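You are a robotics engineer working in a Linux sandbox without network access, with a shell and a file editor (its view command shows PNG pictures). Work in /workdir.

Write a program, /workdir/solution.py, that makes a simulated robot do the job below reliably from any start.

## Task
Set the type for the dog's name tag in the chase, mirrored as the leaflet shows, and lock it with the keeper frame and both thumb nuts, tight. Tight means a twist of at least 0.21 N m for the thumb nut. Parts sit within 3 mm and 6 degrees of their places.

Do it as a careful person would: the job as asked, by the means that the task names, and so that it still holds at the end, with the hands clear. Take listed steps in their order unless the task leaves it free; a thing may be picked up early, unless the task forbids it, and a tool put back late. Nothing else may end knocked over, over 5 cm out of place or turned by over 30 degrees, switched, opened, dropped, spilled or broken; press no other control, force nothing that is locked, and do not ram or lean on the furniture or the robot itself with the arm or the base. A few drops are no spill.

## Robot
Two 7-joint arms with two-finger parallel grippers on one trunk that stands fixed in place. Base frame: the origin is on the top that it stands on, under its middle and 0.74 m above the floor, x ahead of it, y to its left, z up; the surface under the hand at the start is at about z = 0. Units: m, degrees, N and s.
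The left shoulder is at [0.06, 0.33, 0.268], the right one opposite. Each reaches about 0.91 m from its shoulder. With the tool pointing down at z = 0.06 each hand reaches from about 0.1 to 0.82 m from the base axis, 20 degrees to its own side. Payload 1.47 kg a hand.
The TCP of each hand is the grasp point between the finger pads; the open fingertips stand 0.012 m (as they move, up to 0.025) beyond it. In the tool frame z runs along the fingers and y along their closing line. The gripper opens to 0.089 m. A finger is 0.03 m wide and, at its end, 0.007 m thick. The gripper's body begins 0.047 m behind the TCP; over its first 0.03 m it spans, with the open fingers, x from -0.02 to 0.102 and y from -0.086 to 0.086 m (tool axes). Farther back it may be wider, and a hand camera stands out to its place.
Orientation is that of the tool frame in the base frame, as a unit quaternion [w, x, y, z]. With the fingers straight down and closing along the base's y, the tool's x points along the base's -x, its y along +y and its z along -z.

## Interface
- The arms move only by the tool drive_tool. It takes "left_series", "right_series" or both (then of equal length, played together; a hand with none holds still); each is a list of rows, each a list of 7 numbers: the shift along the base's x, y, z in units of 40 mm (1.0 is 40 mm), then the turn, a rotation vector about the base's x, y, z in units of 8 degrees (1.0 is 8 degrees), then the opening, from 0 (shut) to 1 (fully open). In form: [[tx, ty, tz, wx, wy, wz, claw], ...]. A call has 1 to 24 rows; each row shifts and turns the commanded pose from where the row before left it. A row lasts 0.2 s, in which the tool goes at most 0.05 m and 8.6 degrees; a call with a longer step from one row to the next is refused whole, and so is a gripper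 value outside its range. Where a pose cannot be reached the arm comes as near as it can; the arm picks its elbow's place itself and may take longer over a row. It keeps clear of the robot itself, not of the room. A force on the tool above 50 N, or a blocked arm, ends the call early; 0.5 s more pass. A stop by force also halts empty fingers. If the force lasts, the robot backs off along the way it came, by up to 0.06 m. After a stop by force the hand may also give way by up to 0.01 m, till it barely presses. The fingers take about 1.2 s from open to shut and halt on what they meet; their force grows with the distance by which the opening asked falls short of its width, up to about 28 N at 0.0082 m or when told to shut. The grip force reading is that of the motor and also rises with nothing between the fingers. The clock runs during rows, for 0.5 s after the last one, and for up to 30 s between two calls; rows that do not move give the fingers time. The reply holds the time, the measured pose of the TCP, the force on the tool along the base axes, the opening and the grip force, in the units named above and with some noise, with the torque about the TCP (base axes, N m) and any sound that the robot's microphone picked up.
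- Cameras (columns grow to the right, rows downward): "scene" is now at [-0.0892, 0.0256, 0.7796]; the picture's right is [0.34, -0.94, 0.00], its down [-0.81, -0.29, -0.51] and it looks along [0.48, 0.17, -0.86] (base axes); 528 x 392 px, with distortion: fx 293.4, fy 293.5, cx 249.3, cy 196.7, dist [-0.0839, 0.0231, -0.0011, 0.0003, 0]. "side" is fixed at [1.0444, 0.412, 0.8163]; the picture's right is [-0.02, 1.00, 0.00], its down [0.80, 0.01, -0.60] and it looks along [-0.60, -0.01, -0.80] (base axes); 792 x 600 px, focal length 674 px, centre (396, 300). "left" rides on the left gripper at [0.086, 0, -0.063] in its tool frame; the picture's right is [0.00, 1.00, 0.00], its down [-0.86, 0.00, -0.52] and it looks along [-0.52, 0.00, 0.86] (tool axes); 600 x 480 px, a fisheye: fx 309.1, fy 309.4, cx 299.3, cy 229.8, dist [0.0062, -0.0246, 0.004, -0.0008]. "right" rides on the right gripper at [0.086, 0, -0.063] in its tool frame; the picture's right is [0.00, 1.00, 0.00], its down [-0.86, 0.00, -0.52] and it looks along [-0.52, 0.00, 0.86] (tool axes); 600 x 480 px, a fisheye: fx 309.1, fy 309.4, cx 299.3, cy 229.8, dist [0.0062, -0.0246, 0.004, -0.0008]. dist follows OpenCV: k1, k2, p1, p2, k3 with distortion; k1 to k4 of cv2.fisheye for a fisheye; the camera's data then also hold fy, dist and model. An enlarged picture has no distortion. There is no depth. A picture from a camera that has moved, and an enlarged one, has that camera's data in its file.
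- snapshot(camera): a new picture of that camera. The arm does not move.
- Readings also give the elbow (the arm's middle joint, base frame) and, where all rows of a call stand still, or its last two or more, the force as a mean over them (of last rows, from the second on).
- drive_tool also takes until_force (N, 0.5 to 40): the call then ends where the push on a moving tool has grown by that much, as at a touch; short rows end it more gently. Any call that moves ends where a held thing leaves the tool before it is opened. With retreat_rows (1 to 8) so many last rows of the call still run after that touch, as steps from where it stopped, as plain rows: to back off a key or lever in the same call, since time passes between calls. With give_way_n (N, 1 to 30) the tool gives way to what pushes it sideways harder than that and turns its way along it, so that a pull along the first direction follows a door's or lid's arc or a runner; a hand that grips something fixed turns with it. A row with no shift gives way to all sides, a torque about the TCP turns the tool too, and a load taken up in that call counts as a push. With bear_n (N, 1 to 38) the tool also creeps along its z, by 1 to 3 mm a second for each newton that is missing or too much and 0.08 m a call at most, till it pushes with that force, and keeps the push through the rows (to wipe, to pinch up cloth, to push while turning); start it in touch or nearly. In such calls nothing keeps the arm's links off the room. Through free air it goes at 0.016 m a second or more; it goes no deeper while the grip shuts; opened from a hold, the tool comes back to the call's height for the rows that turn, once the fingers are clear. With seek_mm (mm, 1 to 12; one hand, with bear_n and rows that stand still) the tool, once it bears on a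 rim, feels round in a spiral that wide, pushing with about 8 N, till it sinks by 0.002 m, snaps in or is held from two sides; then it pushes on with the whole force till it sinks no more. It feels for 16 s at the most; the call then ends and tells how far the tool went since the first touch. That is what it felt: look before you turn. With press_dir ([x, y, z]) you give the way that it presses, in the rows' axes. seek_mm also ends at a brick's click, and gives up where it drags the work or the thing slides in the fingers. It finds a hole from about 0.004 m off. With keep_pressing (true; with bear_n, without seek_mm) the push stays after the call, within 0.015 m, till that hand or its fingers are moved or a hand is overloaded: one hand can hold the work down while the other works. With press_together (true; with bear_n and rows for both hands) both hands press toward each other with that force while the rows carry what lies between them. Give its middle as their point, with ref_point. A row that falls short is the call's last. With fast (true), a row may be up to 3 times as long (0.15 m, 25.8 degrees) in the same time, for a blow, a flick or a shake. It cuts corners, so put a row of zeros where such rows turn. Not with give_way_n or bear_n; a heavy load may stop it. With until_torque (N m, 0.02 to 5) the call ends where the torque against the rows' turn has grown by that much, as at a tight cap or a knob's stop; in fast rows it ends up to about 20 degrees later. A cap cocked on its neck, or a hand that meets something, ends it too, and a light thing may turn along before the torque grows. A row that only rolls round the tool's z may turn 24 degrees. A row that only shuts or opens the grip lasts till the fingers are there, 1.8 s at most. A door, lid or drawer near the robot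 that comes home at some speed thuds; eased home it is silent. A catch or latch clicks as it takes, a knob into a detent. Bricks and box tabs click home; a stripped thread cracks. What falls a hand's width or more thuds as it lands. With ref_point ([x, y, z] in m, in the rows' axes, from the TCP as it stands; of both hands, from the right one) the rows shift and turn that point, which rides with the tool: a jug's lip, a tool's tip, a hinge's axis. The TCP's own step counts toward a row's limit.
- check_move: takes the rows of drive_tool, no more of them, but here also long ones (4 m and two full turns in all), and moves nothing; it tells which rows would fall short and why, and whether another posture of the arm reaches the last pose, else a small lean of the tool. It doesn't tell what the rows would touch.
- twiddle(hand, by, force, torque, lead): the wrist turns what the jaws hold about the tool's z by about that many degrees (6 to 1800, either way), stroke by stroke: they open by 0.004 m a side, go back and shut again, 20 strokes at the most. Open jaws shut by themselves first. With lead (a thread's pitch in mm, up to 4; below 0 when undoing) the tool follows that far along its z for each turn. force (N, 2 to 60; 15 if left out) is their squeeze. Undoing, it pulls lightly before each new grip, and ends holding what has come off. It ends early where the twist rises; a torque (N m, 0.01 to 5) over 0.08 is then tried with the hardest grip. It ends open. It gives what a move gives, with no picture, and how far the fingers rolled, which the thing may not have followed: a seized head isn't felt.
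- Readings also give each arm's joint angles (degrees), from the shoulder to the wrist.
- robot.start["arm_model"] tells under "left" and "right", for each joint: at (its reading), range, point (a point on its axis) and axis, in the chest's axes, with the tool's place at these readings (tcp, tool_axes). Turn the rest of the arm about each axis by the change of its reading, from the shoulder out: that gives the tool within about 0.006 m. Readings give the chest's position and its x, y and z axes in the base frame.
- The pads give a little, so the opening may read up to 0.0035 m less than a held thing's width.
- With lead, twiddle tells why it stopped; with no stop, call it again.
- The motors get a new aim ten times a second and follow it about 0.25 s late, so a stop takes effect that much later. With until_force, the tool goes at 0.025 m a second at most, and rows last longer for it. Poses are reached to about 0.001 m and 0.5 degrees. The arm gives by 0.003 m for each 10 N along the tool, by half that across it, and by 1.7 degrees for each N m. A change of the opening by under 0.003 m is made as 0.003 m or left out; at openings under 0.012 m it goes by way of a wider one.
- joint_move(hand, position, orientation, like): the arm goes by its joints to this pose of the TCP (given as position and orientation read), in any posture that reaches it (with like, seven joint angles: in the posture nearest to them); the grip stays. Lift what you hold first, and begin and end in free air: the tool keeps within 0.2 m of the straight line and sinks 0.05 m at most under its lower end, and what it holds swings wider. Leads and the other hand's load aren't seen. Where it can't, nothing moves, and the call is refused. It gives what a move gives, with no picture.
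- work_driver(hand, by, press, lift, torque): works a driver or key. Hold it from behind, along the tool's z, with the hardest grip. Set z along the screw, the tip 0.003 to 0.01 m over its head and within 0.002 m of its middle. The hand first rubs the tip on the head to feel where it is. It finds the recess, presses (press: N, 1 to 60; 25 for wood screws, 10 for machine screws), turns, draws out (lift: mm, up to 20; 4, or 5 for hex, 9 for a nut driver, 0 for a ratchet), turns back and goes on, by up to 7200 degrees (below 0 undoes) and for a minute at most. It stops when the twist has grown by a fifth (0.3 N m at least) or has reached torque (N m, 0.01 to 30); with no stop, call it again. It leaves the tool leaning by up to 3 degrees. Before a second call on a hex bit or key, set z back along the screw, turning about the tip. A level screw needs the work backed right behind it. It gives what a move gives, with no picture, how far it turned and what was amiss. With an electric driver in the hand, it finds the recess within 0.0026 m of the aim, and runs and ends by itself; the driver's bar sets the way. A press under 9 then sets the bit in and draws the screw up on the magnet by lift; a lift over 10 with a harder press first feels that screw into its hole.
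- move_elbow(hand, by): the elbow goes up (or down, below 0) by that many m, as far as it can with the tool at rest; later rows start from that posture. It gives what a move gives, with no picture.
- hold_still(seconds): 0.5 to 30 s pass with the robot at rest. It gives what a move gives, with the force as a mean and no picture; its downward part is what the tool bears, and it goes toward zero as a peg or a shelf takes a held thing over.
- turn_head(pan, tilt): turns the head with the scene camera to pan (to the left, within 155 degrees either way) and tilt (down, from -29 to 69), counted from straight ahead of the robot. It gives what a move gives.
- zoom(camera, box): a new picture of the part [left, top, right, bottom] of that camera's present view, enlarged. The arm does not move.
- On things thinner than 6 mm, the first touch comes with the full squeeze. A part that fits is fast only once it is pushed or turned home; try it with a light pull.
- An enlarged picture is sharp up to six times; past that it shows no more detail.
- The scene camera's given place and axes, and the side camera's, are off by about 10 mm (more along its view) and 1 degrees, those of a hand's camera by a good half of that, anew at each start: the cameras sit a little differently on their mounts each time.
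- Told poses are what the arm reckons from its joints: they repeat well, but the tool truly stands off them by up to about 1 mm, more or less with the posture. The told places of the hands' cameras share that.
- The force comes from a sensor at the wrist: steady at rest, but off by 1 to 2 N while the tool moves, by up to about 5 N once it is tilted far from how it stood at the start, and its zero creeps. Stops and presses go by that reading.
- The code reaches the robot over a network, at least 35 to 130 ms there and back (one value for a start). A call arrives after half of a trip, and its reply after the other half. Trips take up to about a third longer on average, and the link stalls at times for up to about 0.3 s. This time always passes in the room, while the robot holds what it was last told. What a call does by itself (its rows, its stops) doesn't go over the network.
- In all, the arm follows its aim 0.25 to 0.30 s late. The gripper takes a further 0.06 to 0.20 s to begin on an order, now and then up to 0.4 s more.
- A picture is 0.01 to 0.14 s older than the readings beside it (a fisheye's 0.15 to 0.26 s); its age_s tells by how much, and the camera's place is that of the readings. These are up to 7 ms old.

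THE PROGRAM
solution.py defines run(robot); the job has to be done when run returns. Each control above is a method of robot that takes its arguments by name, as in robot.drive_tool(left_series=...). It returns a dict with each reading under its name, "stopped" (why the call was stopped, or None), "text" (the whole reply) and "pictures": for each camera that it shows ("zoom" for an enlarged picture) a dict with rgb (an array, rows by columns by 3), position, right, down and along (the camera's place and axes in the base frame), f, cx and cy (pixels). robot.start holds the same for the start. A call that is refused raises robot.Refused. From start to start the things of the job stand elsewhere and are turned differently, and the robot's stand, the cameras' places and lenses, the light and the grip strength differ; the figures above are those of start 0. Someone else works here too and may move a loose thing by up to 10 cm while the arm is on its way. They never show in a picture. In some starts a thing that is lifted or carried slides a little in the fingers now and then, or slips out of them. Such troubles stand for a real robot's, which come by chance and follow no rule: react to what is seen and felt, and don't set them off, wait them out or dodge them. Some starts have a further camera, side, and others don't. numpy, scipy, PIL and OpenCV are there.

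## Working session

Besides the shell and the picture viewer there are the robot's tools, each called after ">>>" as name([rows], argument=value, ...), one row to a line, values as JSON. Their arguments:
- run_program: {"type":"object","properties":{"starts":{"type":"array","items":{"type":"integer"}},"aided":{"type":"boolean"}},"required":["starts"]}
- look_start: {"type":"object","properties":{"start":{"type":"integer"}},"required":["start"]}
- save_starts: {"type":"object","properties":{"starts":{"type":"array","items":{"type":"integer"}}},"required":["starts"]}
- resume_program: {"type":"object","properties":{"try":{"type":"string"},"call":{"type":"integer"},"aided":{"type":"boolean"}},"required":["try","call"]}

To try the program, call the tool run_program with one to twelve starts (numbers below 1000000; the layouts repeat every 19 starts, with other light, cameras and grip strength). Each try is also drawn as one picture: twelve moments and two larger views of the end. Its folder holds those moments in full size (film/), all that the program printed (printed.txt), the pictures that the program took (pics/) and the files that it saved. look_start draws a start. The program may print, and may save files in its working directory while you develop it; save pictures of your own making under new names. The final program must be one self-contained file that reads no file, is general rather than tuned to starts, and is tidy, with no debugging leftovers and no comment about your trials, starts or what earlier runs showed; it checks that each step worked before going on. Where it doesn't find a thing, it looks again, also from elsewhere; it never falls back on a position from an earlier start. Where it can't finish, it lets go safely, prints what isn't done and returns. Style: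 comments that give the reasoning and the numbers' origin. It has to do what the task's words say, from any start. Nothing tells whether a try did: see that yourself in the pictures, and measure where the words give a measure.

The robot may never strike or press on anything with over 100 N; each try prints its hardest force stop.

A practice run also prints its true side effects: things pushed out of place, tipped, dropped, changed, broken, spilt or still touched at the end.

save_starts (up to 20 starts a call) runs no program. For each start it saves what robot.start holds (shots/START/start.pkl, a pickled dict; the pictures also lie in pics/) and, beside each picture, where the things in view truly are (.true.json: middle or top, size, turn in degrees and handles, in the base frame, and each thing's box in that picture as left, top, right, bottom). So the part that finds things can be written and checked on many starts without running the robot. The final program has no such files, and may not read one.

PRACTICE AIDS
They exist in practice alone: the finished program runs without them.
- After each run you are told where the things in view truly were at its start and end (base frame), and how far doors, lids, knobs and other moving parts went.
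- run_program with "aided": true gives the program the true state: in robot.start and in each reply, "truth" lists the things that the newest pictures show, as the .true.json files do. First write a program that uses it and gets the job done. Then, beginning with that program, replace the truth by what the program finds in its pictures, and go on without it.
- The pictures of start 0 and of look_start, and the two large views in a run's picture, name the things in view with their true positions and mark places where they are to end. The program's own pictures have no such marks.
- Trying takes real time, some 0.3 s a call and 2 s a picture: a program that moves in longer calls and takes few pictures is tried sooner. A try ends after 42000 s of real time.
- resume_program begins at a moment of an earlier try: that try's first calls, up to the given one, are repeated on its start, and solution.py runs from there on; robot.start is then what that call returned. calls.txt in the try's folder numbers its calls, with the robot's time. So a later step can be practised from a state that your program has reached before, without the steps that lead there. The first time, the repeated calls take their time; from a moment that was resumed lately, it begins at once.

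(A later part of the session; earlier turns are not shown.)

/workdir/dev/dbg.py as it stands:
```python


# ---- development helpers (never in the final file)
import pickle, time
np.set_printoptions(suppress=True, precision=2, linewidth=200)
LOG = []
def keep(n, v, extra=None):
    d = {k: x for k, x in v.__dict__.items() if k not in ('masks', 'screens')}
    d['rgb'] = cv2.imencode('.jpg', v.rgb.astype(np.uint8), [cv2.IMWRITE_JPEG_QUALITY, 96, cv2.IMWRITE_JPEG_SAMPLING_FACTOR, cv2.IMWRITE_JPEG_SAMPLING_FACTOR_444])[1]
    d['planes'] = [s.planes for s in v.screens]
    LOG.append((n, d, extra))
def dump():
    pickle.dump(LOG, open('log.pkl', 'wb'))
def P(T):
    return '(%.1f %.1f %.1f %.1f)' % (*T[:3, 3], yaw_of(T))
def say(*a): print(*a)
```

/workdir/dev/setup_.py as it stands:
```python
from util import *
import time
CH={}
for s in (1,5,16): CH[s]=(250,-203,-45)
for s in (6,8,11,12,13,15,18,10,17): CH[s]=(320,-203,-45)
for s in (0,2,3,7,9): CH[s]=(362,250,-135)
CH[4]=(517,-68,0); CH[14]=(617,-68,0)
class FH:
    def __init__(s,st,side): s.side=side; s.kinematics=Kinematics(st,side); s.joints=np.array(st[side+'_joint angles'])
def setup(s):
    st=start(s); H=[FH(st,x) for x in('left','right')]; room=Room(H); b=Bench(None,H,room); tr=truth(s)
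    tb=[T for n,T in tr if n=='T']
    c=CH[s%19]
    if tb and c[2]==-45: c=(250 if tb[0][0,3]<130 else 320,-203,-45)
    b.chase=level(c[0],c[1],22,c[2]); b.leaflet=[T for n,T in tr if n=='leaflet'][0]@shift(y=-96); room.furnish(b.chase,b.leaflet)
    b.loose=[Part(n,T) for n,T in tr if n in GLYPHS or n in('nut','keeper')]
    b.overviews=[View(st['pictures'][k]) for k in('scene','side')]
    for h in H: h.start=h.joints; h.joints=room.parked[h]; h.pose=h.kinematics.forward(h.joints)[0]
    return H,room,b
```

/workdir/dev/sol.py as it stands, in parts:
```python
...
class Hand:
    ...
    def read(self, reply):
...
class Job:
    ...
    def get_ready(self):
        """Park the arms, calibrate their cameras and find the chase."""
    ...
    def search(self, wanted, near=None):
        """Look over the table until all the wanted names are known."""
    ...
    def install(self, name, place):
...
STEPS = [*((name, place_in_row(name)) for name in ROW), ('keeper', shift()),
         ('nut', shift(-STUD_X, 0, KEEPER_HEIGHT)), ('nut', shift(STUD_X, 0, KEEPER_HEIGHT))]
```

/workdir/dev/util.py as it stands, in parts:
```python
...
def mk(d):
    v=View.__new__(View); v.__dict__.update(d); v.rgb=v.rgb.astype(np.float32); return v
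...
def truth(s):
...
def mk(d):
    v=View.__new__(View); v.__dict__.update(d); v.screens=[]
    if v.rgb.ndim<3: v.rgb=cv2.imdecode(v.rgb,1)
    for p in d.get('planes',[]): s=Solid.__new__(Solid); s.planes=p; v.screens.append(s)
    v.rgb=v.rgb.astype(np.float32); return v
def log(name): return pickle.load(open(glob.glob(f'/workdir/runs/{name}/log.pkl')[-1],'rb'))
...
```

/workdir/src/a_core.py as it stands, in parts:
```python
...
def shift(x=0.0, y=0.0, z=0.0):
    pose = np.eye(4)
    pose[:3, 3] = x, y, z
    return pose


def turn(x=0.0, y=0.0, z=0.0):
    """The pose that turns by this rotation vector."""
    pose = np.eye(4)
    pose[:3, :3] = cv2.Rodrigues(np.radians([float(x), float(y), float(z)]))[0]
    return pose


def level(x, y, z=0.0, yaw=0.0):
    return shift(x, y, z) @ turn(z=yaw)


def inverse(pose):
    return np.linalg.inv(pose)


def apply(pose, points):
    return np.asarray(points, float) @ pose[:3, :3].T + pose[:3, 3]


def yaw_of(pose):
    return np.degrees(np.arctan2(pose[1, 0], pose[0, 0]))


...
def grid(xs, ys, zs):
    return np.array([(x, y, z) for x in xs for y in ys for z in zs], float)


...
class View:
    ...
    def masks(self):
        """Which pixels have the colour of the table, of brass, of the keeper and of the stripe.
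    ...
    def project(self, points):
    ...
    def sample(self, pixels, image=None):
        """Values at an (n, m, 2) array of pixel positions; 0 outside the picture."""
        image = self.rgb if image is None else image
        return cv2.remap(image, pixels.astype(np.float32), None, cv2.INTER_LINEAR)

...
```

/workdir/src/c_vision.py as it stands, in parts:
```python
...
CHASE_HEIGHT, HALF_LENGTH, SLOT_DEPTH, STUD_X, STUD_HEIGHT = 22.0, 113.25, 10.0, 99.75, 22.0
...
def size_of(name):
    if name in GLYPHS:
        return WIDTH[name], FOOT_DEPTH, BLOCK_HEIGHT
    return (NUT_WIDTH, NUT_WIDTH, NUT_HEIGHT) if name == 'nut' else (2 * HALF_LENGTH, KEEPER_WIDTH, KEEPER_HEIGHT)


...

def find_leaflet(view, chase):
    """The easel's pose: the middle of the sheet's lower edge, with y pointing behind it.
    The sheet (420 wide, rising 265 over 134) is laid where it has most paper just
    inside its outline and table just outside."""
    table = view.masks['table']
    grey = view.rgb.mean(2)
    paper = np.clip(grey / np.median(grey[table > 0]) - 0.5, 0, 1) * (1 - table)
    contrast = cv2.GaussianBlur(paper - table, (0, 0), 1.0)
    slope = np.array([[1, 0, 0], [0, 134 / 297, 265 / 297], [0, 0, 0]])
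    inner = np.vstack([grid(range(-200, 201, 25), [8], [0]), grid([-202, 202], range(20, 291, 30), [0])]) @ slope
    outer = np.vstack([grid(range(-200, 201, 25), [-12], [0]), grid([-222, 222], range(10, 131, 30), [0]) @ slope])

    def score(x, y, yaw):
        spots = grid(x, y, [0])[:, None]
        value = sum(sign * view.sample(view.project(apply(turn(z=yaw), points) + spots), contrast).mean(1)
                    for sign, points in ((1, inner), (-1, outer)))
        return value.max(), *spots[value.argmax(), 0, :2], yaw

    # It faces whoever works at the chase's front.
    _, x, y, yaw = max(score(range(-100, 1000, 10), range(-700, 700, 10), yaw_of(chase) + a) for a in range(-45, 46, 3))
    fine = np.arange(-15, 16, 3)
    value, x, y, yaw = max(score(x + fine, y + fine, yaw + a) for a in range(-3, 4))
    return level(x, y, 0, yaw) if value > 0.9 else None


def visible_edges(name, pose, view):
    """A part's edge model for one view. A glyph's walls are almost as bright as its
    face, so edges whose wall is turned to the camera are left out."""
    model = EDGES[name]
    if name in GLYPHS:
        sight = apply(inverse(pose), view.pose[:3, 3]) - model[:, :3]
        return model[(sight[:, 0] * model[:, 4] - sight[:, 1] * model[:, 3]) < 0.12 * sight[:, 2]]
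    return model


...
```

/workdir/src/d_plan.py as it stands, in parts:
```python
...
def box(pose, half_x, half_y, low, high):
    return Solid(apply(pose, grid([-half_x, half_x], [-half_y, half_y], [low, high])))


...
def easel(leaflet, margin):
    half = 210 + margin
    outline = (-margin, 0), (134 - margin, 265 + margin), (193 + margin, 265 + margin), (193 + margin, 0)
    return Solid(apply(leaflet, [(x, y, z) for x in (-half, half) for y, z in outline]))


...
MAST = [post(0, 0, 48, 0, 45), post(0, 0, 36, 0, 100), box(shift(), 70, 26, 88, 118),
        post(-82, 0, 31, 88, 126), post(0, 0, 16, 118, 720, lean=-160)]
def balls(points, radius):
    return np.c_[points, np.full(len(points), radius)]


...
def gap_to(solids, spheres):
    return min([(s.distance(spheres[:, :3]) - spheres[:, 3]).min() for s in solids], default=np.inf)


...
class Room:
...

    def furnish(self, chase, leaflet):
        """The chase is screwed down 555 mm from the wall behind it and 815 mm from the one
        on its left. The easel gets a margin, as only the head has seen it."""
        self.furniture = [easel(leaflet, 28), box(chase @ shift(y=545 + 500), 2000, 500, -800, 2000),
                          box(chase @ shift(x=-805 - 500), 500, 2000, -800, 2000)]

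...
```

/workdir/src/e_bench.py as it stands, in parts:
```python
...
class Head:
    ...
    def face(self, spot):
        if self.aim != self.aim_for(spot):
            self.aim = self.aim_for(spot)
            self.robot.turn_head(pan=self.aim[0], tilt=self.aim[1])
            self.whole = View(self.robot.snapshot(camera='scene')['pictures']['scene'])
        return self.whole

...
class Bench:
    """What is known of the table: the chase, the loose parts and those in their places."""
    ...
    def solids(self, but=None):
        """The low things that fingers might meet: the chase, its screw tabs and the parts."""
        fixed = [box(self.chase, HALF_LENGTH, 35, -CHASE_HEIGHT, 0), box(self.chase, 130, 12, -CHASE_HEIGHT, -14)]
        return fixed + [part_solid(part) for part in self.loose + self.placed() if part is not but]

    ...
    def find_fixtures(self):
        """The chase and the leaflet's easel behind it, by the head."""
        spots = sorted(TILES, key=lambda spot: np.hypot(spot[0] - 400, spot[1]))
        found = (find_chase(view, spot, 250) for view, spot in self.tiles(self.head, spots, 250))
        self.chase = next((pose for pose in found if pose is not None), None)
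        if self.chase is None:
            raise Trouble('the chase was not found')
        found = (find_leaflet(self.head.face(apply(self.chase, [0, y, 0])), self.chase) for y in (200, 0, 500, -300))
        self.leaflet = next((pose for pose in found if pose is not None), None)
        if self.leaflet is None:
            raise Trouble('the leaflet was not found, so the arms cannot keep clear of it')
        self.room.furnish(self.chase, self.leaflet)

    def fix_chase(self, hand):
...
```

```bash
cd /workdir && python3 - <<'EOF'
p='src/c_vision.py'; s=open(p).read()
old=s[s.index("def find_leaflet("):s.index("def visible_edges(")]
new='''def find_leaflet(views, guess, reach, spin):
    """The easel's pose, within reach and spin of a guess: the middle of the sheet's lower
    edge, with y pointing behind it. The sheet (420 wide, rising 265 over 134) is laid
    where it has most paper just inside its outline and table just outside."""
    contrasts = []
    for view in views:
        table, grey = view.masks['table'], view.rgb.mean(2)
        paper = np.clip(grey / np.median(grey[table > 0]) - 0.5, 0, 1) * (1 - table)
        contrasts.append(cv2.GaussianBlur(paper - table, (0, 0), 1.0))
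    slope = np.array([[1, 0, 0], [0, 134 / 297, 265 / 297], [0, 0, 0]])

    def best(pose, reach, step, spin, spin_step):
        inner = np.vstack([grid(range(-200, 201, 25), [step], [0]),
                           grid([step - 210, 210 - step], range(20, 291, 30), [0])]) @ slope
        outer = np.vstack([grid(range(-200, 201, 25), [-step], [0]),
                           grid([-step - 210, 210 + step], range(10, 131, 30), [0]) @ slope])
        ticks = np.arange(-reach, reach + 1, step)
        spots, options = grid(ticks, ticks, [0])[:, None] + pose[:3, 3], []
        for yaw in yaw_of(pose) + np.arange(-spin, spin + 0.1, spin_step):
            value = sum(sign * view.sample(view.project(apply(turn(z=yaw), points) + spots), contrast).mean(1)
                        for view, contrast in zip(views, contrasts) for sign, points in ((1, inner), (-1, outer)))
            options.append((value.max(), *spots[value.argmax(), 0, :2], yaw))
        value, x, y, yaw = max(options)
        return value, level(x, y, 0, yaw)

    value, pose = best(guess, reach, 10, spin, 3)
    return best(pose, 12, 4, 3, 1)[1] if value > 0.8 else None


'''
s=s.replace(old,new); open(p,'w').write(s)
p='src/d_plan.py'; s=open(p).read()
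s=s.replace('''def furnish(self, chase, leaflet):
        """The chase is screwed down 555 mm from the wall behind it and 815 mm from the one
        on its left. The easel gets a margin, as only the head has seen it."""
        self.furniture = [easel(leaflet, 28),''','''def furnish(self, chase, leaflet, margin):
        """The easel, with a margin for how well it is known, and the walls: the chase is
        screwed down 555 mm from the one behind it and 815 mm from the one on its left."""
        self.furniture = [easel(leaflet, margin),''')
open(p,'w').write(s)
p='src/e_bench.py'; s=open(p).read()
s=s.replace('''        found = (find_leaflet(self.head.face(apply(self.chase, [0, y, 0])), self.chase) for y in (200, 0, 500, -300))
''','''        # The leaflet faces whoever works at the chase's front.
        guess = self.chase @ shift(0, 200, -CHASE_HEIGHT)
        found = (find_leaflet([self.head.face(apply(self.chase, [0, y, 0]))], guess, 400, 45) for y in (200, 500, -300))
''')
s=s.replace('''keep clear of it')
        self.room.furnish(self.chase, self.leaflet)''','''keep clear of it')
        self.room.furnish(self.chase, self.leaflet, 45)''')
s=s.replace('''        self.room.furnish(self.chase, self.leaflet)
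''','''        self.room.furnish(self.chase, self.leaflet, 28)

    def fix_leaflet(self):
        """Parts may lie close by the easel, so it is fitted to the hands' overviews."""
        found = find_leaflet(self.overviews, self.leaflet, 30, 3)
        if found is not None:
            self.leaflet = found
            self.room.furnish(self.chase, self.leaflet, 10)
''')
open(p,'w').write(s)
p='dev/setup_.py'; s=open(p).read()
s=s.replace("room.furnish(b.chase,b.leaflet)","room.furnish(b.chase,b.leaflet,10)")
s=s.replace("    for h in H: h.start","""    tag=[T for n,T in tr if 'tag' in n or 'rest' in n]
    def bare(name,pose):
        x,y,_=size_of(name); pts=apply(pose, grid(np.linspace(-x / 2 - 25, x / 2 + 25, int(x / 10) + 6), np.linspace(-y / 2 - 25, y / 2 + 25, 9), [3]))
        c=apply(inverse(b.chase),pts)
        return c[:,1].min()>-335 and gap_to(b.solids()+room.bases+MAST+room.furniture+[box(T,90,32,0,9) for T in tag],balls(pts,0))>0
    b.is_bare=bare
    for h in H: h.start""")
open(p,'w').write(s)
EOF
cat > dev/r5.py <<'EOF'
import traceback
def run(robot):
    t=time.time()
    _look=Bench.look
    def look(self,hand,points=None,load=None):
        v=_look(self,hand,points,load); keep(sys._getframe(1).f_code.co_name+'/'+sys._getframe(2).f_code.co_name,v,hand.pose); return v
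    import sys
    Bench.look=look
    try:
        j=Job(robot); j.get_ready(); print('chase',P(j.bench.chase),P(j.bench.leaflet))
        j.search([n for n,_ in STEPS]); j.bench.fix_leaflet(); print(P(j.bench.leaflet),[(p.name,P(p.pose),round(p.score,2)) for p in j.bench.loose],time.time()-t)
        for name,place in STEPS: j.install(name,place)
    except Exception: traceback.print_exc(file=sys.stdout)
    finally: dump(); print(time.time()-t)
EOF
dev/build.sh dev/dbg.py dev/r5.py; cd dev;  python3 plan_all.py 1 5 8 11 16 17; cat > t.py <<'EOF'
from util import *
for s in (0,1,2,14,5):
    L=log(f'010_start{s}'); tr=[T for n,T in truth(s) if n=='leaflet'][0]@shift(y=-96); chase,leaf=L[0][2]
    a=find_leaflet([mk(L[0][1])],chase@shift(0,200,-22),400,45)
    b=find_leaflet([mk(d) for n,d,e in L if n.startswith('whole')],a,40,3)
    print(s,P(inverse(tr)@a),b is not None and P(inverse(tr)@b))
EOF
python3 t.py
```

```text
== 1 start gaps [83. 97.] [359. 420.] | bone l 16 r12 (0, -15, 0)-> | bone l 29 r11 | E l 42 r22 (180, 0, 7)-> | E l 38 r11 | L l 16 r12 (180, -15, 0)-> | L l 38 r11 | P l 66 r22 | A l 37 r11 | M l 50 r22 (270, 45, -7)-> | M l 37 r11 | paw l 37 r11 | keeper r 8 rp112 (0, 0, 0)-> | keeper l 34 rp211 | nut l 28 r11 | nut l 28 r11 33s
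== 5 start gaps [63. 94.] [372. 410.] | bone l 16 r12 (270, 15, 0)-> | bone l 29 r11 | E l 30 r12 (90, -15, 7)-> | E l 38 r11 | L l 44 r11 | P r 38 rp121 | A l 54 rp111 | M l 37 r11 | paw r 45 rp122 | keeper r 8 r11 (0, 0, 0)-> | keeper l 34 rp111 | nut l 28 r11 | nut r 28 rp111 11s
== 8 start gaps [137. 131.] [389. 461.] | bone l 29 r11 | E l 45 r11 | L l 38 r11 | P r 38 rp111 | A l 37 rp111 | M r 37 rp111 | paw r 60 r11 | keeper r 42 r11 | nut l 28 rp111 | nut r 28 rp111 2s
== 11 start gaps [ 81. 131.] [410. 469.] | bone l 29 r11 | E l 39 r11 | L l 18 r11 (180, -15, 7)-> | L l 38 r11 | P l 38 r11 | A r 37 rp121 | M l 37 rp111 | paw r 44 rp121 | keeper r 34 r11 | nut l 28 rp111 | nut r 28 rp111 4s
== 16 start gaps [ 83. 100.] [320. 420.] | bone r 18 r12 (180, -15, 7)-> | bone l 29 rp111 | E l 63 r22 | L l 38 r11 | P l 20 r22 (90, 0, 0)-> | P l 38 r11 | A l 37 r11 | M l 37 r11 | paw l 37 r11 | keeper r 8 rp111 (0, 0, 0)-> | keeper l 34 rp111 | nut l 28 r11 | nut l 28 r11 12s
== 17 start gaps [ 88. 131.] [399. 468.] | bone r 56 r11 | E r 38 r21 | L l 38 rp111 | P l 38 r11 | A l 37 r11 | M r 49 rp111 | paw l 27 rp111 (0, 0, -7)-> | paw l 37 r11 | keeper r 34 rp111 | nut l 28 rp111 | nut r 28 rp111 4s
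0 (-26.6 -10.3 0.0 -0.0) (1.2 -0.3 0.0 1.0)
1 (-19.5 2.0 0.0 -0.6) (-5.5 -4.2 0.0 -1.6)
2 (-14.1 1.1 0.0 -0.0) (3.6 -3.8 0.0 -0.0)
14 (34.5 -11.6 0.0 -1.2) False
5 (-7.5 -13.1 0.0 -0.0) (-1.5 -3.1 0.0 -0.0)
```

>>> run_program(starts=[3])

```text
start 3: the program ran to its end; ended at 78 s after 76 calls; force stops 0; side effects: die type bone is still touched; picture: runs/014_start3/film.png
truly, at the start (base frame, m): paw block middle [0.453, 0.1, 0.018], turned -123.0 degrees; letter m block middle [0.511, 0.527, 0.018], turned 106.0 degrees; letter a block middle [0.346, 0.352, 0.018], turned -105.0 degrees; letter p block middle [0.434, 0.191, 0.018], turned 139.0 degrees; letter l block middle [0.74, 0.354, 0.018], turned 35.0 degrees; letter e block middle [0.486, 0.453, 0.018], turned 141.0 degrees; bone block middle [0.561, 0.325, 0.018], turned 9.0 degrees; keeper frame middle [0.286, 0.075, 0.016], turned -147.0 degrees; thumb nut middle [0.334, -0.09, 0.007], turned 101.0 degrees; thumb nut middle [0.074, -0.046, 0.007], turned -141.0 degrees; leaflet middle [0.629, 0.022, 0.133], turned -136.0 degrees; frame rest middle [0.286, 0.075, 0.006], turned -147.0 degrees; letter t block middle [0.646, 0.396, 0.018], turned -133.0 degrees
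truly, at the end (base frame, m): paw block middle [0.453, 0.1, 0.018], turned -123.0 degrees; letter m block middle [0.511, 0.527, 0.018], turned 106.0 degrees; letter a block middle [0.346, 0.352, 0.018], turned -105.0 degrees; letter p block middle [0.434, 0.191, 0.018], turned 139.0 degrees; letter l block middle [0.74, 0.354, 0.018], turned 35.0 degrees; letter e block middle [0.486, 0.453, 0.018], turned 141.0 degrees; bone block middle [0.395, 0.282, 0.091], turned -135.0 degrees; keeper frame middle [0.286, 0.075, 0.016], turned -147.0 degrees; thumb nut middle [0.334, -0.09, 0.007], turned 101.0 degrees; thumb nut middle [0.074, -0.046, 0.007], turned -141.0 degrees; frame rest middle [0.286, 0.075, 0.006], turned -147.0 degrees; letter t block middle [0.646, 0.396, 0.018], turned -133.0 degrees; leaflet middle [0.629, 0.022, 0.133], turned -136.0 degrees; leather name tag middle [0.8, 0.317, 0.002], turned -129.0 degrees
chase (360.0 246.9 23.2 -134.9) (567.4 91.5 0.0 -135.0)
(567.4 91.5 0.0 -135.0) [('keeper', '(279.3 77.2 12.0 33.5)', 1.0), ('P', '(427.2 192.6 0.0 138.0)', 0.99), ('nut', '(66.0 -45.3 0.0 0.0)', 0.99), ('bone', '(554.1 326.3 0.0 12.0)', 0.98), ('T', '(639.4 397.1 0.0 -132.0)', 0.97), ('paw', '(446.4 101.4 0.0 -126.0)', 0.97), ('M', '(503.9 528.8 0.0 108.0)', 0.97), ('A', '(339.5 353.7 0.0 -108.0)', 0.96), ('nut', '(326.0 -88.0 0.0 0.0)', 0.96), ('L', '(732.1 354.5 0.0 36.0)', 0.95), ('E', '(479.5 454.2 0.0 138.0)', 0.95)] 87.07641887664795
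bone left (0, 0.0, 0.0) 21 True
  at grasp (557.6 323.2 0.0 9.4) (558.9 323.5 1.6 9.3) 1.0
  gripped 22.0 (0.3 -0.8 -0.3 -0.1) 1.0 [-0.04  0.31 -0.08]
  hold 22.0 (1.1 0.8 0.0 0.1) 0.96 [-0.09  0.32 -1.93]
Traceback (most recent call last):
  File "solution.py", line 1473, in run
    for name,place in STEPS: j.install(name,place)
                             ~~~~~~~~~^^^^^^^^^^^^
  File "solution.py", line 1440, in install
    return self.set_part(move, name, place, held)
           ~~~~~~~~~~~~~^^^^^^^^^^^^^^^^^^^^^^^^^
  File "solution.py", line 1389, in set_part
    chase = measure()
  File "solution.py", line 1382, in measure
    self.check_hold(hand, name, held)
    ~~~~~~~~~~~~~~~^^^^^^^^^^^^^^^^^^
  File "solution.py", line 1357, in check_hold
    raise Trouble(f'the {name} slid in the fingers')
<run_path>.Trouble: the bone slid in the fingers
124.29563903808594
```

```bash
cd /workdir && wc -l src/*.py dev/*.py && cat src/a_core.py
```

```text
   230 src/a_core.py
   194 src/b_arm.py
   249 src/c_vision.py
   264 src/d_plan.py
   176 src/e_bench.py
   332 src/f_task.py
    50 dev/base0.py
    16 dev/dbg.py
    43 dev/fing.py
    32 dev/geo.py
    34 dev/geo2.py
    11 dev/mont.py
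    29 dev/plan_all.py
    42 dev/r1.py
    28 dev/r2.py
    14 dev/r3.py
     3 dev/r4.py
    14 dev/r5.py
    25 dev/setup_.py
  1445 dev/sol.py
    10 dev/sum.py
     6 dev/t.py
    28 dev/util.py
  3275 total
"""Set the name tag's type in the chase and lock it with the keeper and both nuts.

Lengths are in mm and angles in degrees; metres appear only in the robot's calls.
A pose is a 4 x 4 matrix in the base frame.
"""
from functools import cached_property
from itertools import product

import cv2
import numpy as np
from scipy.ndimage import gaussian_filter1d
from scipy.optimize import least_squares
from scipy.spatial import ConvexHull
from scipy.spatial.transform import Rotation


class Trouble(Exception):
    """A step did not work; the caller may look again and retry."""


# ---------------------------------------------------------------- poses

def shift(x=0.0, y=0.0, z=0.0):
    pose = np.eye(4)
    pose[:3, 3] = x, y, z
    return pose


def turn(x=0.0, y=0.0, z=0.0):
    """The pose that turns by this rotation vector."""
    pose = np.eye(4)
    pose[:3, :3] = cv2.Rodrigues(np.radians([float(x), float(y), float(z)]))[0]
    return pose


def level(x, y, z=0.0, yaw=0.0):
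    return shift(x, y, z) @ turn(z=yaw)


def inverse(pose):
    return np.linalg.inv(pose)


def apply(pose, points):
    return np.asarray(points, float) @ pose[:3, :3].T + pose[:3, 3]


def yaw_of(pose):
    return np.degrees(np.arctan2(pose[1, 0], pose[0, 0]))


def wrap(angle):
    return (angle + 180.0) % 360.0 - 180.0


def step_between(a, b):
    """Shift and rotation vector, both in base axes, that lead from pose a to pose b."""
    spin = Rotation.from_matrix(b[:3, :3] @ a[:3, :3].T).as_rotvec(degrees=True)
    return b[:3, 3] - a[:3, 3], spin


def apart(a, b):
    """Distance of two poses along the table."""
    return np.hypot(*(a[:2, 3] - b[:2, 3]))


def is_near(a, b, distance, angle):
    move, spin = step_between(a, b)
    return np.linalg.norm(move) < distance and np.linalg.norm(spin) < angle


def grid(xs, ys, zs):
    return np.array([(x, y, z) for x in xs for y in ys for z in zs], float)


DOWN = turn(x=180)  # the tool pointing down, its camera on the +x side


# ---------------------------------------------------------------- pictures

class View:
    """A picture together with its camera's pose (x right, y down, z along)."""

    def __init__(self, picture, correction=np.eye(4)):
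        self.rgb = np.asarray(picture['rgb'], np.float32)
        self.focal = np.array([picture['f'], picture.get('fy', picture['f'])])
        self.centre = np.array([picture['cx'], picture['cy']]) - 0.5
        self.lens, self.dist = picture.get('model'), picture.get('dist')
        told = shift(*np.asarray(picture['position']) * 1000)
        axes = np.array([picture[k] for k in ('right', 'down', 'along')]).T
        told[:3, :3] = Rotation.from_matrix(axes).as_matrix()
        self.pose = told @ correction
        self.screens = []  # solids known to stand in the picture

    @cached_property
    def masks(self):
        """Which pixels have the colour of the table, of brass, of the keeper and of the stripe.
        Hues are log(red / green) and log(blue / green), less the same for the green table,
        which takes out the camera's colour cast and the shadows."""
        smooth = np.log(cv2.GaussianBlur(self.rgb, (0, 0), 1.0) + 8)
        hue = smooth[..., ::2] - smooth[..., 1:2]
        greenness = -hue.max(2)
        hue -= np.median(hue[greenness >= np.percentile(greenness, 85)], axis=0)
        red, blue = hue.transpose(2, 0, 1)
        masks = {'table': (np.abs(red) < 0.13) & (np.abs(blue) < 0.25) & (red + blue < 0.2),
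                 'brass': (red > 0.15) & (red < 0.75) & (red - blue > 0.4),
                 'blue': (blue > 0.35) & (blue - red > 0.55),
                 'red': (red > 0.5) & (blue > -0.08)}
        return {name: mask.astype(np.float32) for name, mask in masks.items()}

    def project(self, points):
        local = (np.asarray(points, float) - self.pose[:3, 3]) @ self.pose[:3, :3]
        xy = local[..., :2] / np.maximum(local[..., 2:], 1.0)
        r2 = (xy ** 2).sum(-1, keepdims=True) + 1e-12
        if self.lens == 'fisheye':
            t = np.arctan(np.sqrt(r2))
            xy = xy / np.sqrt(r2) * t * np.polyval([*self.dist[::-1], 1], t * t)
        elif self.dist is not None:
            k1, k2, p1, p2, k3 = self.dist
            skew = 2 * (p2 * xy[..., :1] + p1 * xy[..., 1:])
            xy = xy * (np.polyval([k3, k2, k1, 1], r2) + skew) + r2 * [p2, p1]
        return xy * self.focal + self.centre

    def shows(self, pixels, margin=2):
        size = np.array(self.rgb.shape[1::-1])
        return ((pixels >= margin) & (pixels <= size - 1 - margin)).all(-1)

    def sees(self, points):
        """Which points no known solid hides."""
        hidden = [solid.hides(self.pose[:3, 3], points) for solid in self.screens]
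        return ~np.any([np.zeros(len(points), bool), *hidden], 0)

    def sample(self, pixels, image=None):
        """Values at an (n, m, 2) array of pixel positions; 0 outside the picture."""
        image = self.rgb if image is None else image
        return cv2.remap(image, pixels.astype(np.float32), None, cv2.INTER_LINEAR)

    def scale(self, point):
        """Pixels per mm at a point."""
        return self.focal[0] / max((point - self.pose[:3, 3]) @ self.pose[:3, 2], 1.0)

    def flat(self, plane, half, per_mm, image=None):
        """The square of +-half about a pose, seen squarely: columns run along its x,
        rows along its y, and the pose's origin is the middle pixel."""
        image = self.rgb if image is None else image
        ticks = np.arange(-round(half * per_mm), round(half * per_mm) + 1) / per_mm
        x, y = np.meshgrid(ticks, ticks)
        shrink = self.scale(plane[:3, 3]) / per_mm
        if shrink > 1.5:
            image = cv2.GaussianBlur(image, (0, 0), min(0.35 * shrink, 8))
        return self.sample(self.project(apply(plane, np.dstack([x, y, 0 * x]))), image)

    def box_round(self, points, pad):
        """The zoom box that holds these points, or None if they are out of view."""
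        pixels, size = self.project(points), np.array(self.rgb.shape[1::-1])
        low = np.clip(pixels.min(0) - pad, 0, size)
        high = np.clip(pixels.max(0) + pad, 0, size)
        return [int(v) for v in (*low, *high)] if (high - low).min() >= 12 else None


def lines(*segments):
    """Edge model from (start, end, count): rows of a point and the edge's direction."""
    rows = []
    for start, end, count in segments:
        start, along = np.array(start, float), np.subtract(end, start)
        for t in np.linspace(0.06, 0.94, count):
            rows.append([*(start + t * along), *(along / np.linalg.norm(along))])
    return np.array(rows)


def rectangle(half_x, half_y, z, along, across):
    corners = [(-half_x, -half_y, z), (half_x, -half_y, z), (half_x, half_y, z), (-half_x, half_y, z)]
    return lines(*[(corners[i], corners[(i + 1) % 4], across if i % 2 else along) for i in range(4)])


def circle(radius, z, count, x=0.0):
    a = np.arange(count) * 2 * np.pi / count
    return np.c_[x + radius * np.cos(a), radius * np.sin(a), z + 0 * a, -np.sin(a), np.cos(a), 0 * a]


def find_edges(view, pose, model, reach):
    """For each model point, the sharpest colour step within reach (mm) across its edge.
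    Gives the pixels found, the edges' normals in the picture and which were found."""
    points = apply(pose, model[:, :3])
    pixels = view.project(points)
    along = view.project(apply(pose, model[:, :3] + 0.2 * model[:, 3:])) - pixels
    along /= np.linalg.norm(along, axis=1, keepdims=True) + 1e-9
    normal = along[:, ::-1] * [-1, 1]
    span = np.clip(reach * view.scale(points.mean(0)), 2.0, 60.0)
    offsets = np.arange(-span - 2, span + 2.01, 0.25)
    across = pixels[:, None] + normal[:, None] * offsets[:, None]
    profile = np.mean([view.sample(across + k * along[:, None]) for k in range(-2, 3)], 0)
    slope = 4 * np.linalg.norm(gaussian_filter1d(profile, 4, axis=1, order=1), axis=2)
    rows, peak = np.arange(len(model)), 8 + slope[:, 8:-8].argmax(1)
    before, top, after = (slope[rows, peak + k] for k in (-1, 0, 1))
    fine = np.clip(0.5 * (before - after) / np.minimum(before - 2 * top + after, -1e-6), -1, 1)
    # 2 grey levels a pixel stands clear of the cameras' grain.
    found = (top > 2) & (top >= before) & (top >= after)
    found &= view.shows(across[:, 0]) & view.shows(across[:, -1])
    return pixels + normal * (offsets[peak] + 0.25 * fine)[:, None], normal, found


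def fit_edges(sightings, pose, spread, reaches):
    """Fit a pose to the edges in one or more (view, model) pairs.

    spread holds how far the pose may be off along and about its own axes; 0 keeps
    that axis fixed. Gives the pose and the share of model points that lie on an edge.
    """
    spread = np.array(spread, float)
    free = spread > 0

    def posed(x):
        d = np.zeros(6)
        d[free] = x * spread[free]
        return pose @ shift(*d[:3]) @ turn(*d[3:])

    def misses(x):
        moved = posed(x)
        return np.concatenate([
            ((view.project(apply(moved, model[:, :3])) - pixels) * normal).sum(1)[found] / unit
            for (view, model), (pixels, normal, found), unit in zip(sightings, edges, units)])

    # An edge is good to about 0.6 pixels, or to 0.1 mm where it is rounded.
    units = [max(0.6, 0.1 * view.scale(apply(pose, model[:, :3].mean(0)))) for view, model in sightings]
    x = np.zeros(free.sum())
    for i, reach in enumerate(reaches):
        edges = [find_edges(view, posed(x), model, reach) for view, model in sightings]
        x = least_squares(lambda v: np.r_[misses(v), v], x, loss='cauchy' if i else 'soft_l1').x
    return posed(x), (np.abs(misses(x)) < 2.5).sum() / sum(len(model) for _, model in sightings)
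```

```bash
cd /workdir && cat src/b_arm.py
```

```text
# ---------------------------------------------------------------- arms and hands

FULL_OPENING = 88.8
CAMERA_MOUNT = np.array([[0, -0.8554, -0.5180, 86], [1, 0, 0, 0],
                         [0, -0.5180, 0.8554, -63], [0, 0, 0, 1]])  # as given, in the tool frame


def tip_reach(opening):
    """How far the fingertips stand beyond the TCP. They swing on 55 mm links, which
    gives the stated 12 mm when open and 25 mm at most."""
    return np.sqrt(55 ** 2 - (opening / 2 - 8.9) ** 2) - 30.0


def finger_edges(opening, side):
    """Outline of one finger in the tool frame, as measured in its camera's pictures:
    the pad's end and far edge, the plate's outer edge and its near corner.
    Also gives each point's way out of the finger."""
    model = lines(((-10, 0, -0.5), (10, 0, -0.5), 14), ((-14.8, 0, -34), (-14.8, 0, -6), 20),
                  ((15.58, 6.93, -11), (15.58, 6.93, -5), 8), ((15.37, 2.8, -1.35), (15.37, 5.6, -1.35), 8))
    model[:, 1:3] += opening / 2 - 0.08, 0.982 * tip_reach(opening) - 1.6
    outward = np.array([[0, -1, 0]] * 34 + [[0, 1, 0]] * 8 + [[0.7, 0, 0.7]] * 8)
    return model * [1, side, 1, 1, side, 1], outward * [1, side, 1]


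class Kinematics:
    """The arm's model from robot.start. Postures keep joint 3 at zero, so the elbow stays
    above the line from shoulder to wrist and each pose has just one posture."""

    def __init__(self, start, side):
        model = start['arm_model'][side]
        chest = shift(*np.array(start['chest position']) * 1000)
        chest[:3, :3] = np.array(start['chest axes']).T
        self.at, self.range = np.array(model['at']), np.array(model['range'])
        self.points = apply(chest, np.array(model['point']) * 1000)
        self.axes = np.array(model['axis']) @ chest[:3, :3].T
        self.axes /= np.linalg.norm(self.axes, axis=1, keepdims=True)
        tool = shift(*np.array(model['tcp']) * 1000)
        tool[:3, :3] = np.array(model['tool_axes']).T
        self.tool = chest @ tool
        self.shoulder = self.points[0]

    def forward(self, joints):
        """The tool's pose, and a point on each joint's axis and that axis."""
        rot, offset = np.eye(3), np.zeros(3)
        points, axes = np.empty((7, 3)), np.empty((7, 3))
        for i, angle in enumerate(np.radians(joints - self.at)):
            points[i], axes[i] = rot @ self.points[i] + offset, rot @ self.axes[i]
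            rot = rot @ cv2.Rodrigues(self.axes[i] * angle)[0]
            offset = points[i] - rot @ self.points[i]
        moved = shift(*offset)
        moved[:3, :3] = rot
        return moved @ self.tool, points, axes

    def solve(self, pose):
        """The posture for a pose, or None if it lacks room to the joints' ends, to the
        stretched elbow (joint 4 near 23) or to the straight wrist (joint 6 near 0)."""
        wrist = apply(pose, [0, 0, -247]) - self.shoulder
        if np.linalg.norm(wrist) > 730:
            return None
        heading = np.degrees(np.arctan2(wrist[1], wrist[0])) * np.sign(self.axes[0, 2])
        joints, used = np.array([heading, 0, 0, 110, 0, 70, 0]), [0, 1, 3, 4, 5]
        for _ in range(30):
            tool, points, axes = self.forward(joints)
            miss = np.r_[pose[:3, 3] - tool[:3, 3], 200 * (pose[:3, 2] - tool[:3, 2])]
            if np.linalg.norm(miss) < 0.5:
                break
            jacobian = np.c_[np.cross(axes, tool[:3, 3] - points), 200 * np.cross(axes, tool[:3, 2])][used]
            step = np.degrees(np.linalg.solve(jacobian @ jacobian.T + 20 * np.eye(5), jacobian @ miss))
            joints[used] += step * min(1, 25 / np.abs(step).max())
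        else:
            return None
        joints[6] = step_between(tool, pose)[1] @ axes[6]
        inside = (joints > self.range[:, 0] + 4).all() and (joints < self.range[:, 1] - 4).all()
        return joints if inside and joints[3] > 36 and joints[5] > 10 else None


class Hand:
    """One arm with its gripper and its camera."""

    def __init__(self, robot, side):
        self.robot, self.side = robot, side
        self.kinematics = Kinematics(robot.start, side)
        self.opening_asked = FULL_OPENING
        self.read(robot.start)
        self.aim = self.pose
        self.lens = View(robot.snapshot(camera=side)['pictures'][side])
        self.told_mount = inverse(self.pose) @ self.lens.pose
        self.mount = CAMERA_MOUNT

    def read(self, reply):
        w, x, y, z = reply[self.side + '_orientation']
        self.pose = shift(*np.array(reply[self.side + '_position']) * 1000)
        self.pose[:3, :3] = Rotation.from_quat([x, y, z, w]).as_matrix()
        self.joints = np.array(reply[self.side + '_joint angles'], float)
        self.opening = reply[self.side + '_grip_width'] * 1000
        self.force = np.array(reply.get(self.side + '_mean force', reply[self.side + '_ft_force']))
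        self.torque = np.array(reply[self.side + '_torque'])
        self.stopped = reply['stopped']
        return reply

    def rows(self, start, end, speed=150.0, spin=35.0):
        """Rows of 0.2 s for a straight move at these speeds (mm and degrees a second)."""
        move, rot = step_between(start, end)
        count = int(max(np.linalg.norm(move) / speed, np.linalg.norm(rot) / spin) / 0.2) + 1
        row = [*(move / count / 40), *(rot / count / 8), self.opening_asked / FULL_OPENING]
        return [[float(v) for v in row]] * count

    def drive(self, rows, **options):
        for i in range(0, len(rows), 24):
            self.read(self.robot.drive_tool(**{self.side + '_series': rows[i:i + 24]}, **options))
            if self.stopped:
                break

    def rest(self, count=2):
        self.drive(self.rows(self.aim, self.aim) * count)

    def grip(self, opening):
        self.opening_asked = min(opening, FULL_OPENING)
        self.rest(3)

    def move(self, *poses, speed=150.0, **options):
        """Straight lines through these poses. True unless the robot stopped on the way.

        Rows count from the commanded pose, which the arm settles on to 0.3 mm. A larger
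        gap means that a stop has changed the command, so it is taken from the reading."""
        gap, twist = step_between(self.aim, self.pose)
        if self.stopped or np.linalg.norm(gap) > 0.7 or np.linalg.norm(twist) > 0.4:
            self.aim = self.pose
        rows = []
        for pose in poses:
            rows += self.rows(self.aim, pose, speed)
            self.aim = pose
        self.drive(rows + self.rows(self.aim, self.aim) * 3, **options)
        return not self.stopped

    def can_move(self, *poses):
        """Whether the robot, by its own model of itself, can go through these poses."""
        rows = [self.rows(a, b, 1e5, 1e5)[0] for a, b in zip((self.pose, *poses), poses)]
        return 'fall short' not in self.robot.check_move(**{self.side + '_series': rows})['text']

    def swing(self, joints, pose=None):
        """Go to a posture by the joints."""
        pose = self.kinematics.forward(joints)[0] if pose is None else pose
        x, y, z, w = Rotation.from_matrix(pose[:3, :3]).as_quat().tolist()
        self.read(self.robot.joint_move(hand=self.side, position=(pose[:3, 3] / 1000).tolist(),
                                        orientation=[w, x, y, z], like=joints.tolist()))
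        self.aim = pose

    def look(self, points=None, pad=4):
        """An enlarged picture of these points, or the whole fisheye picture."""
        correction = inverse(self.told_mount) @ self.mount
        if points is None:
            return View(self.robot.snapshot(camera=self.side)['pictures'][self.side], correction)
        self.lens.pose = self.pose @ self.mount
        box = self.lens.box_round(points, pad)
        if box is None:
            raise Trouble('the hand camera cannot see the place')
        return View(self.robot.zoom(camera=self.side, box=box)['pictures']['zoom'], correction)

    def calibrate(self):
        """Find where the camera really sits (up to 12 mm off) from the fingers' outlines at
        two openings. Whatever it sees is then known relative to the fingers themselves."""
        self.mount, sightings, matches = CAMERA_MOUNT, [], []
        for opening, groups in ((FULL_OPENING, [(-1,), (1,)]), (30, [(-1, 1)])):
            self.grip(opening)
            for sides in groups:
                fingers = [finger_edges(self.opening, side) for side in sides]
                view = self.look(apply(self.pose, np.vstack([m[:, :3] for m, _ in fingers])), pad=32)
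                view.pose = CAMERA_MOUNT
                for model, outward in fingers:
                    sightings.append((view, model))
                    matches.append(self.match_outline(view, model[:, :3], outward))

        def misses(d):
            return np.concatenate([(view.project(model[:, :3] + d) - pixels).ravel()
                                   for (view, model), pixels in zip(sightings, matches)])

        rough = shift(*least_squares(misses, np.zeros(3), loss='soft_l1', f_scale=5).x)
        fingers, share = fit_edges(sightings, rough, [10, 10, 10, 1, 1, 1], [3, 1.5, 0.6, 0.3])
        self.mount = inverse(fingers) @ CAMERA_MOUNT
        return share

    @staticmethod
    def match_outline(view, points, outward):
        """Slide a finger's outline over the picture to where it has black inside only."""
        value = view.rgb.max(2).astype(float)
        black, light = np.percentile(value, [15, 70])
        dark = cv2.GaussianBlur(np.clip(1.5 - 2 * (value - black) / (light - black + 1), 0, 1), (0, 0), 3)
        slides = grid(range(-180, 181, 3), range(-180, 181, 3), [0])[:, None, :2]
        inner, outer = (view.sample(view.project(points + k * outward) + slides, dark) for k in (-1, 1))
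        seen = view.shows(view.project(points + outward) + slides)
        return view.project(points) + slides[((inner - outer) * seen).sum(1).argmax()]
```

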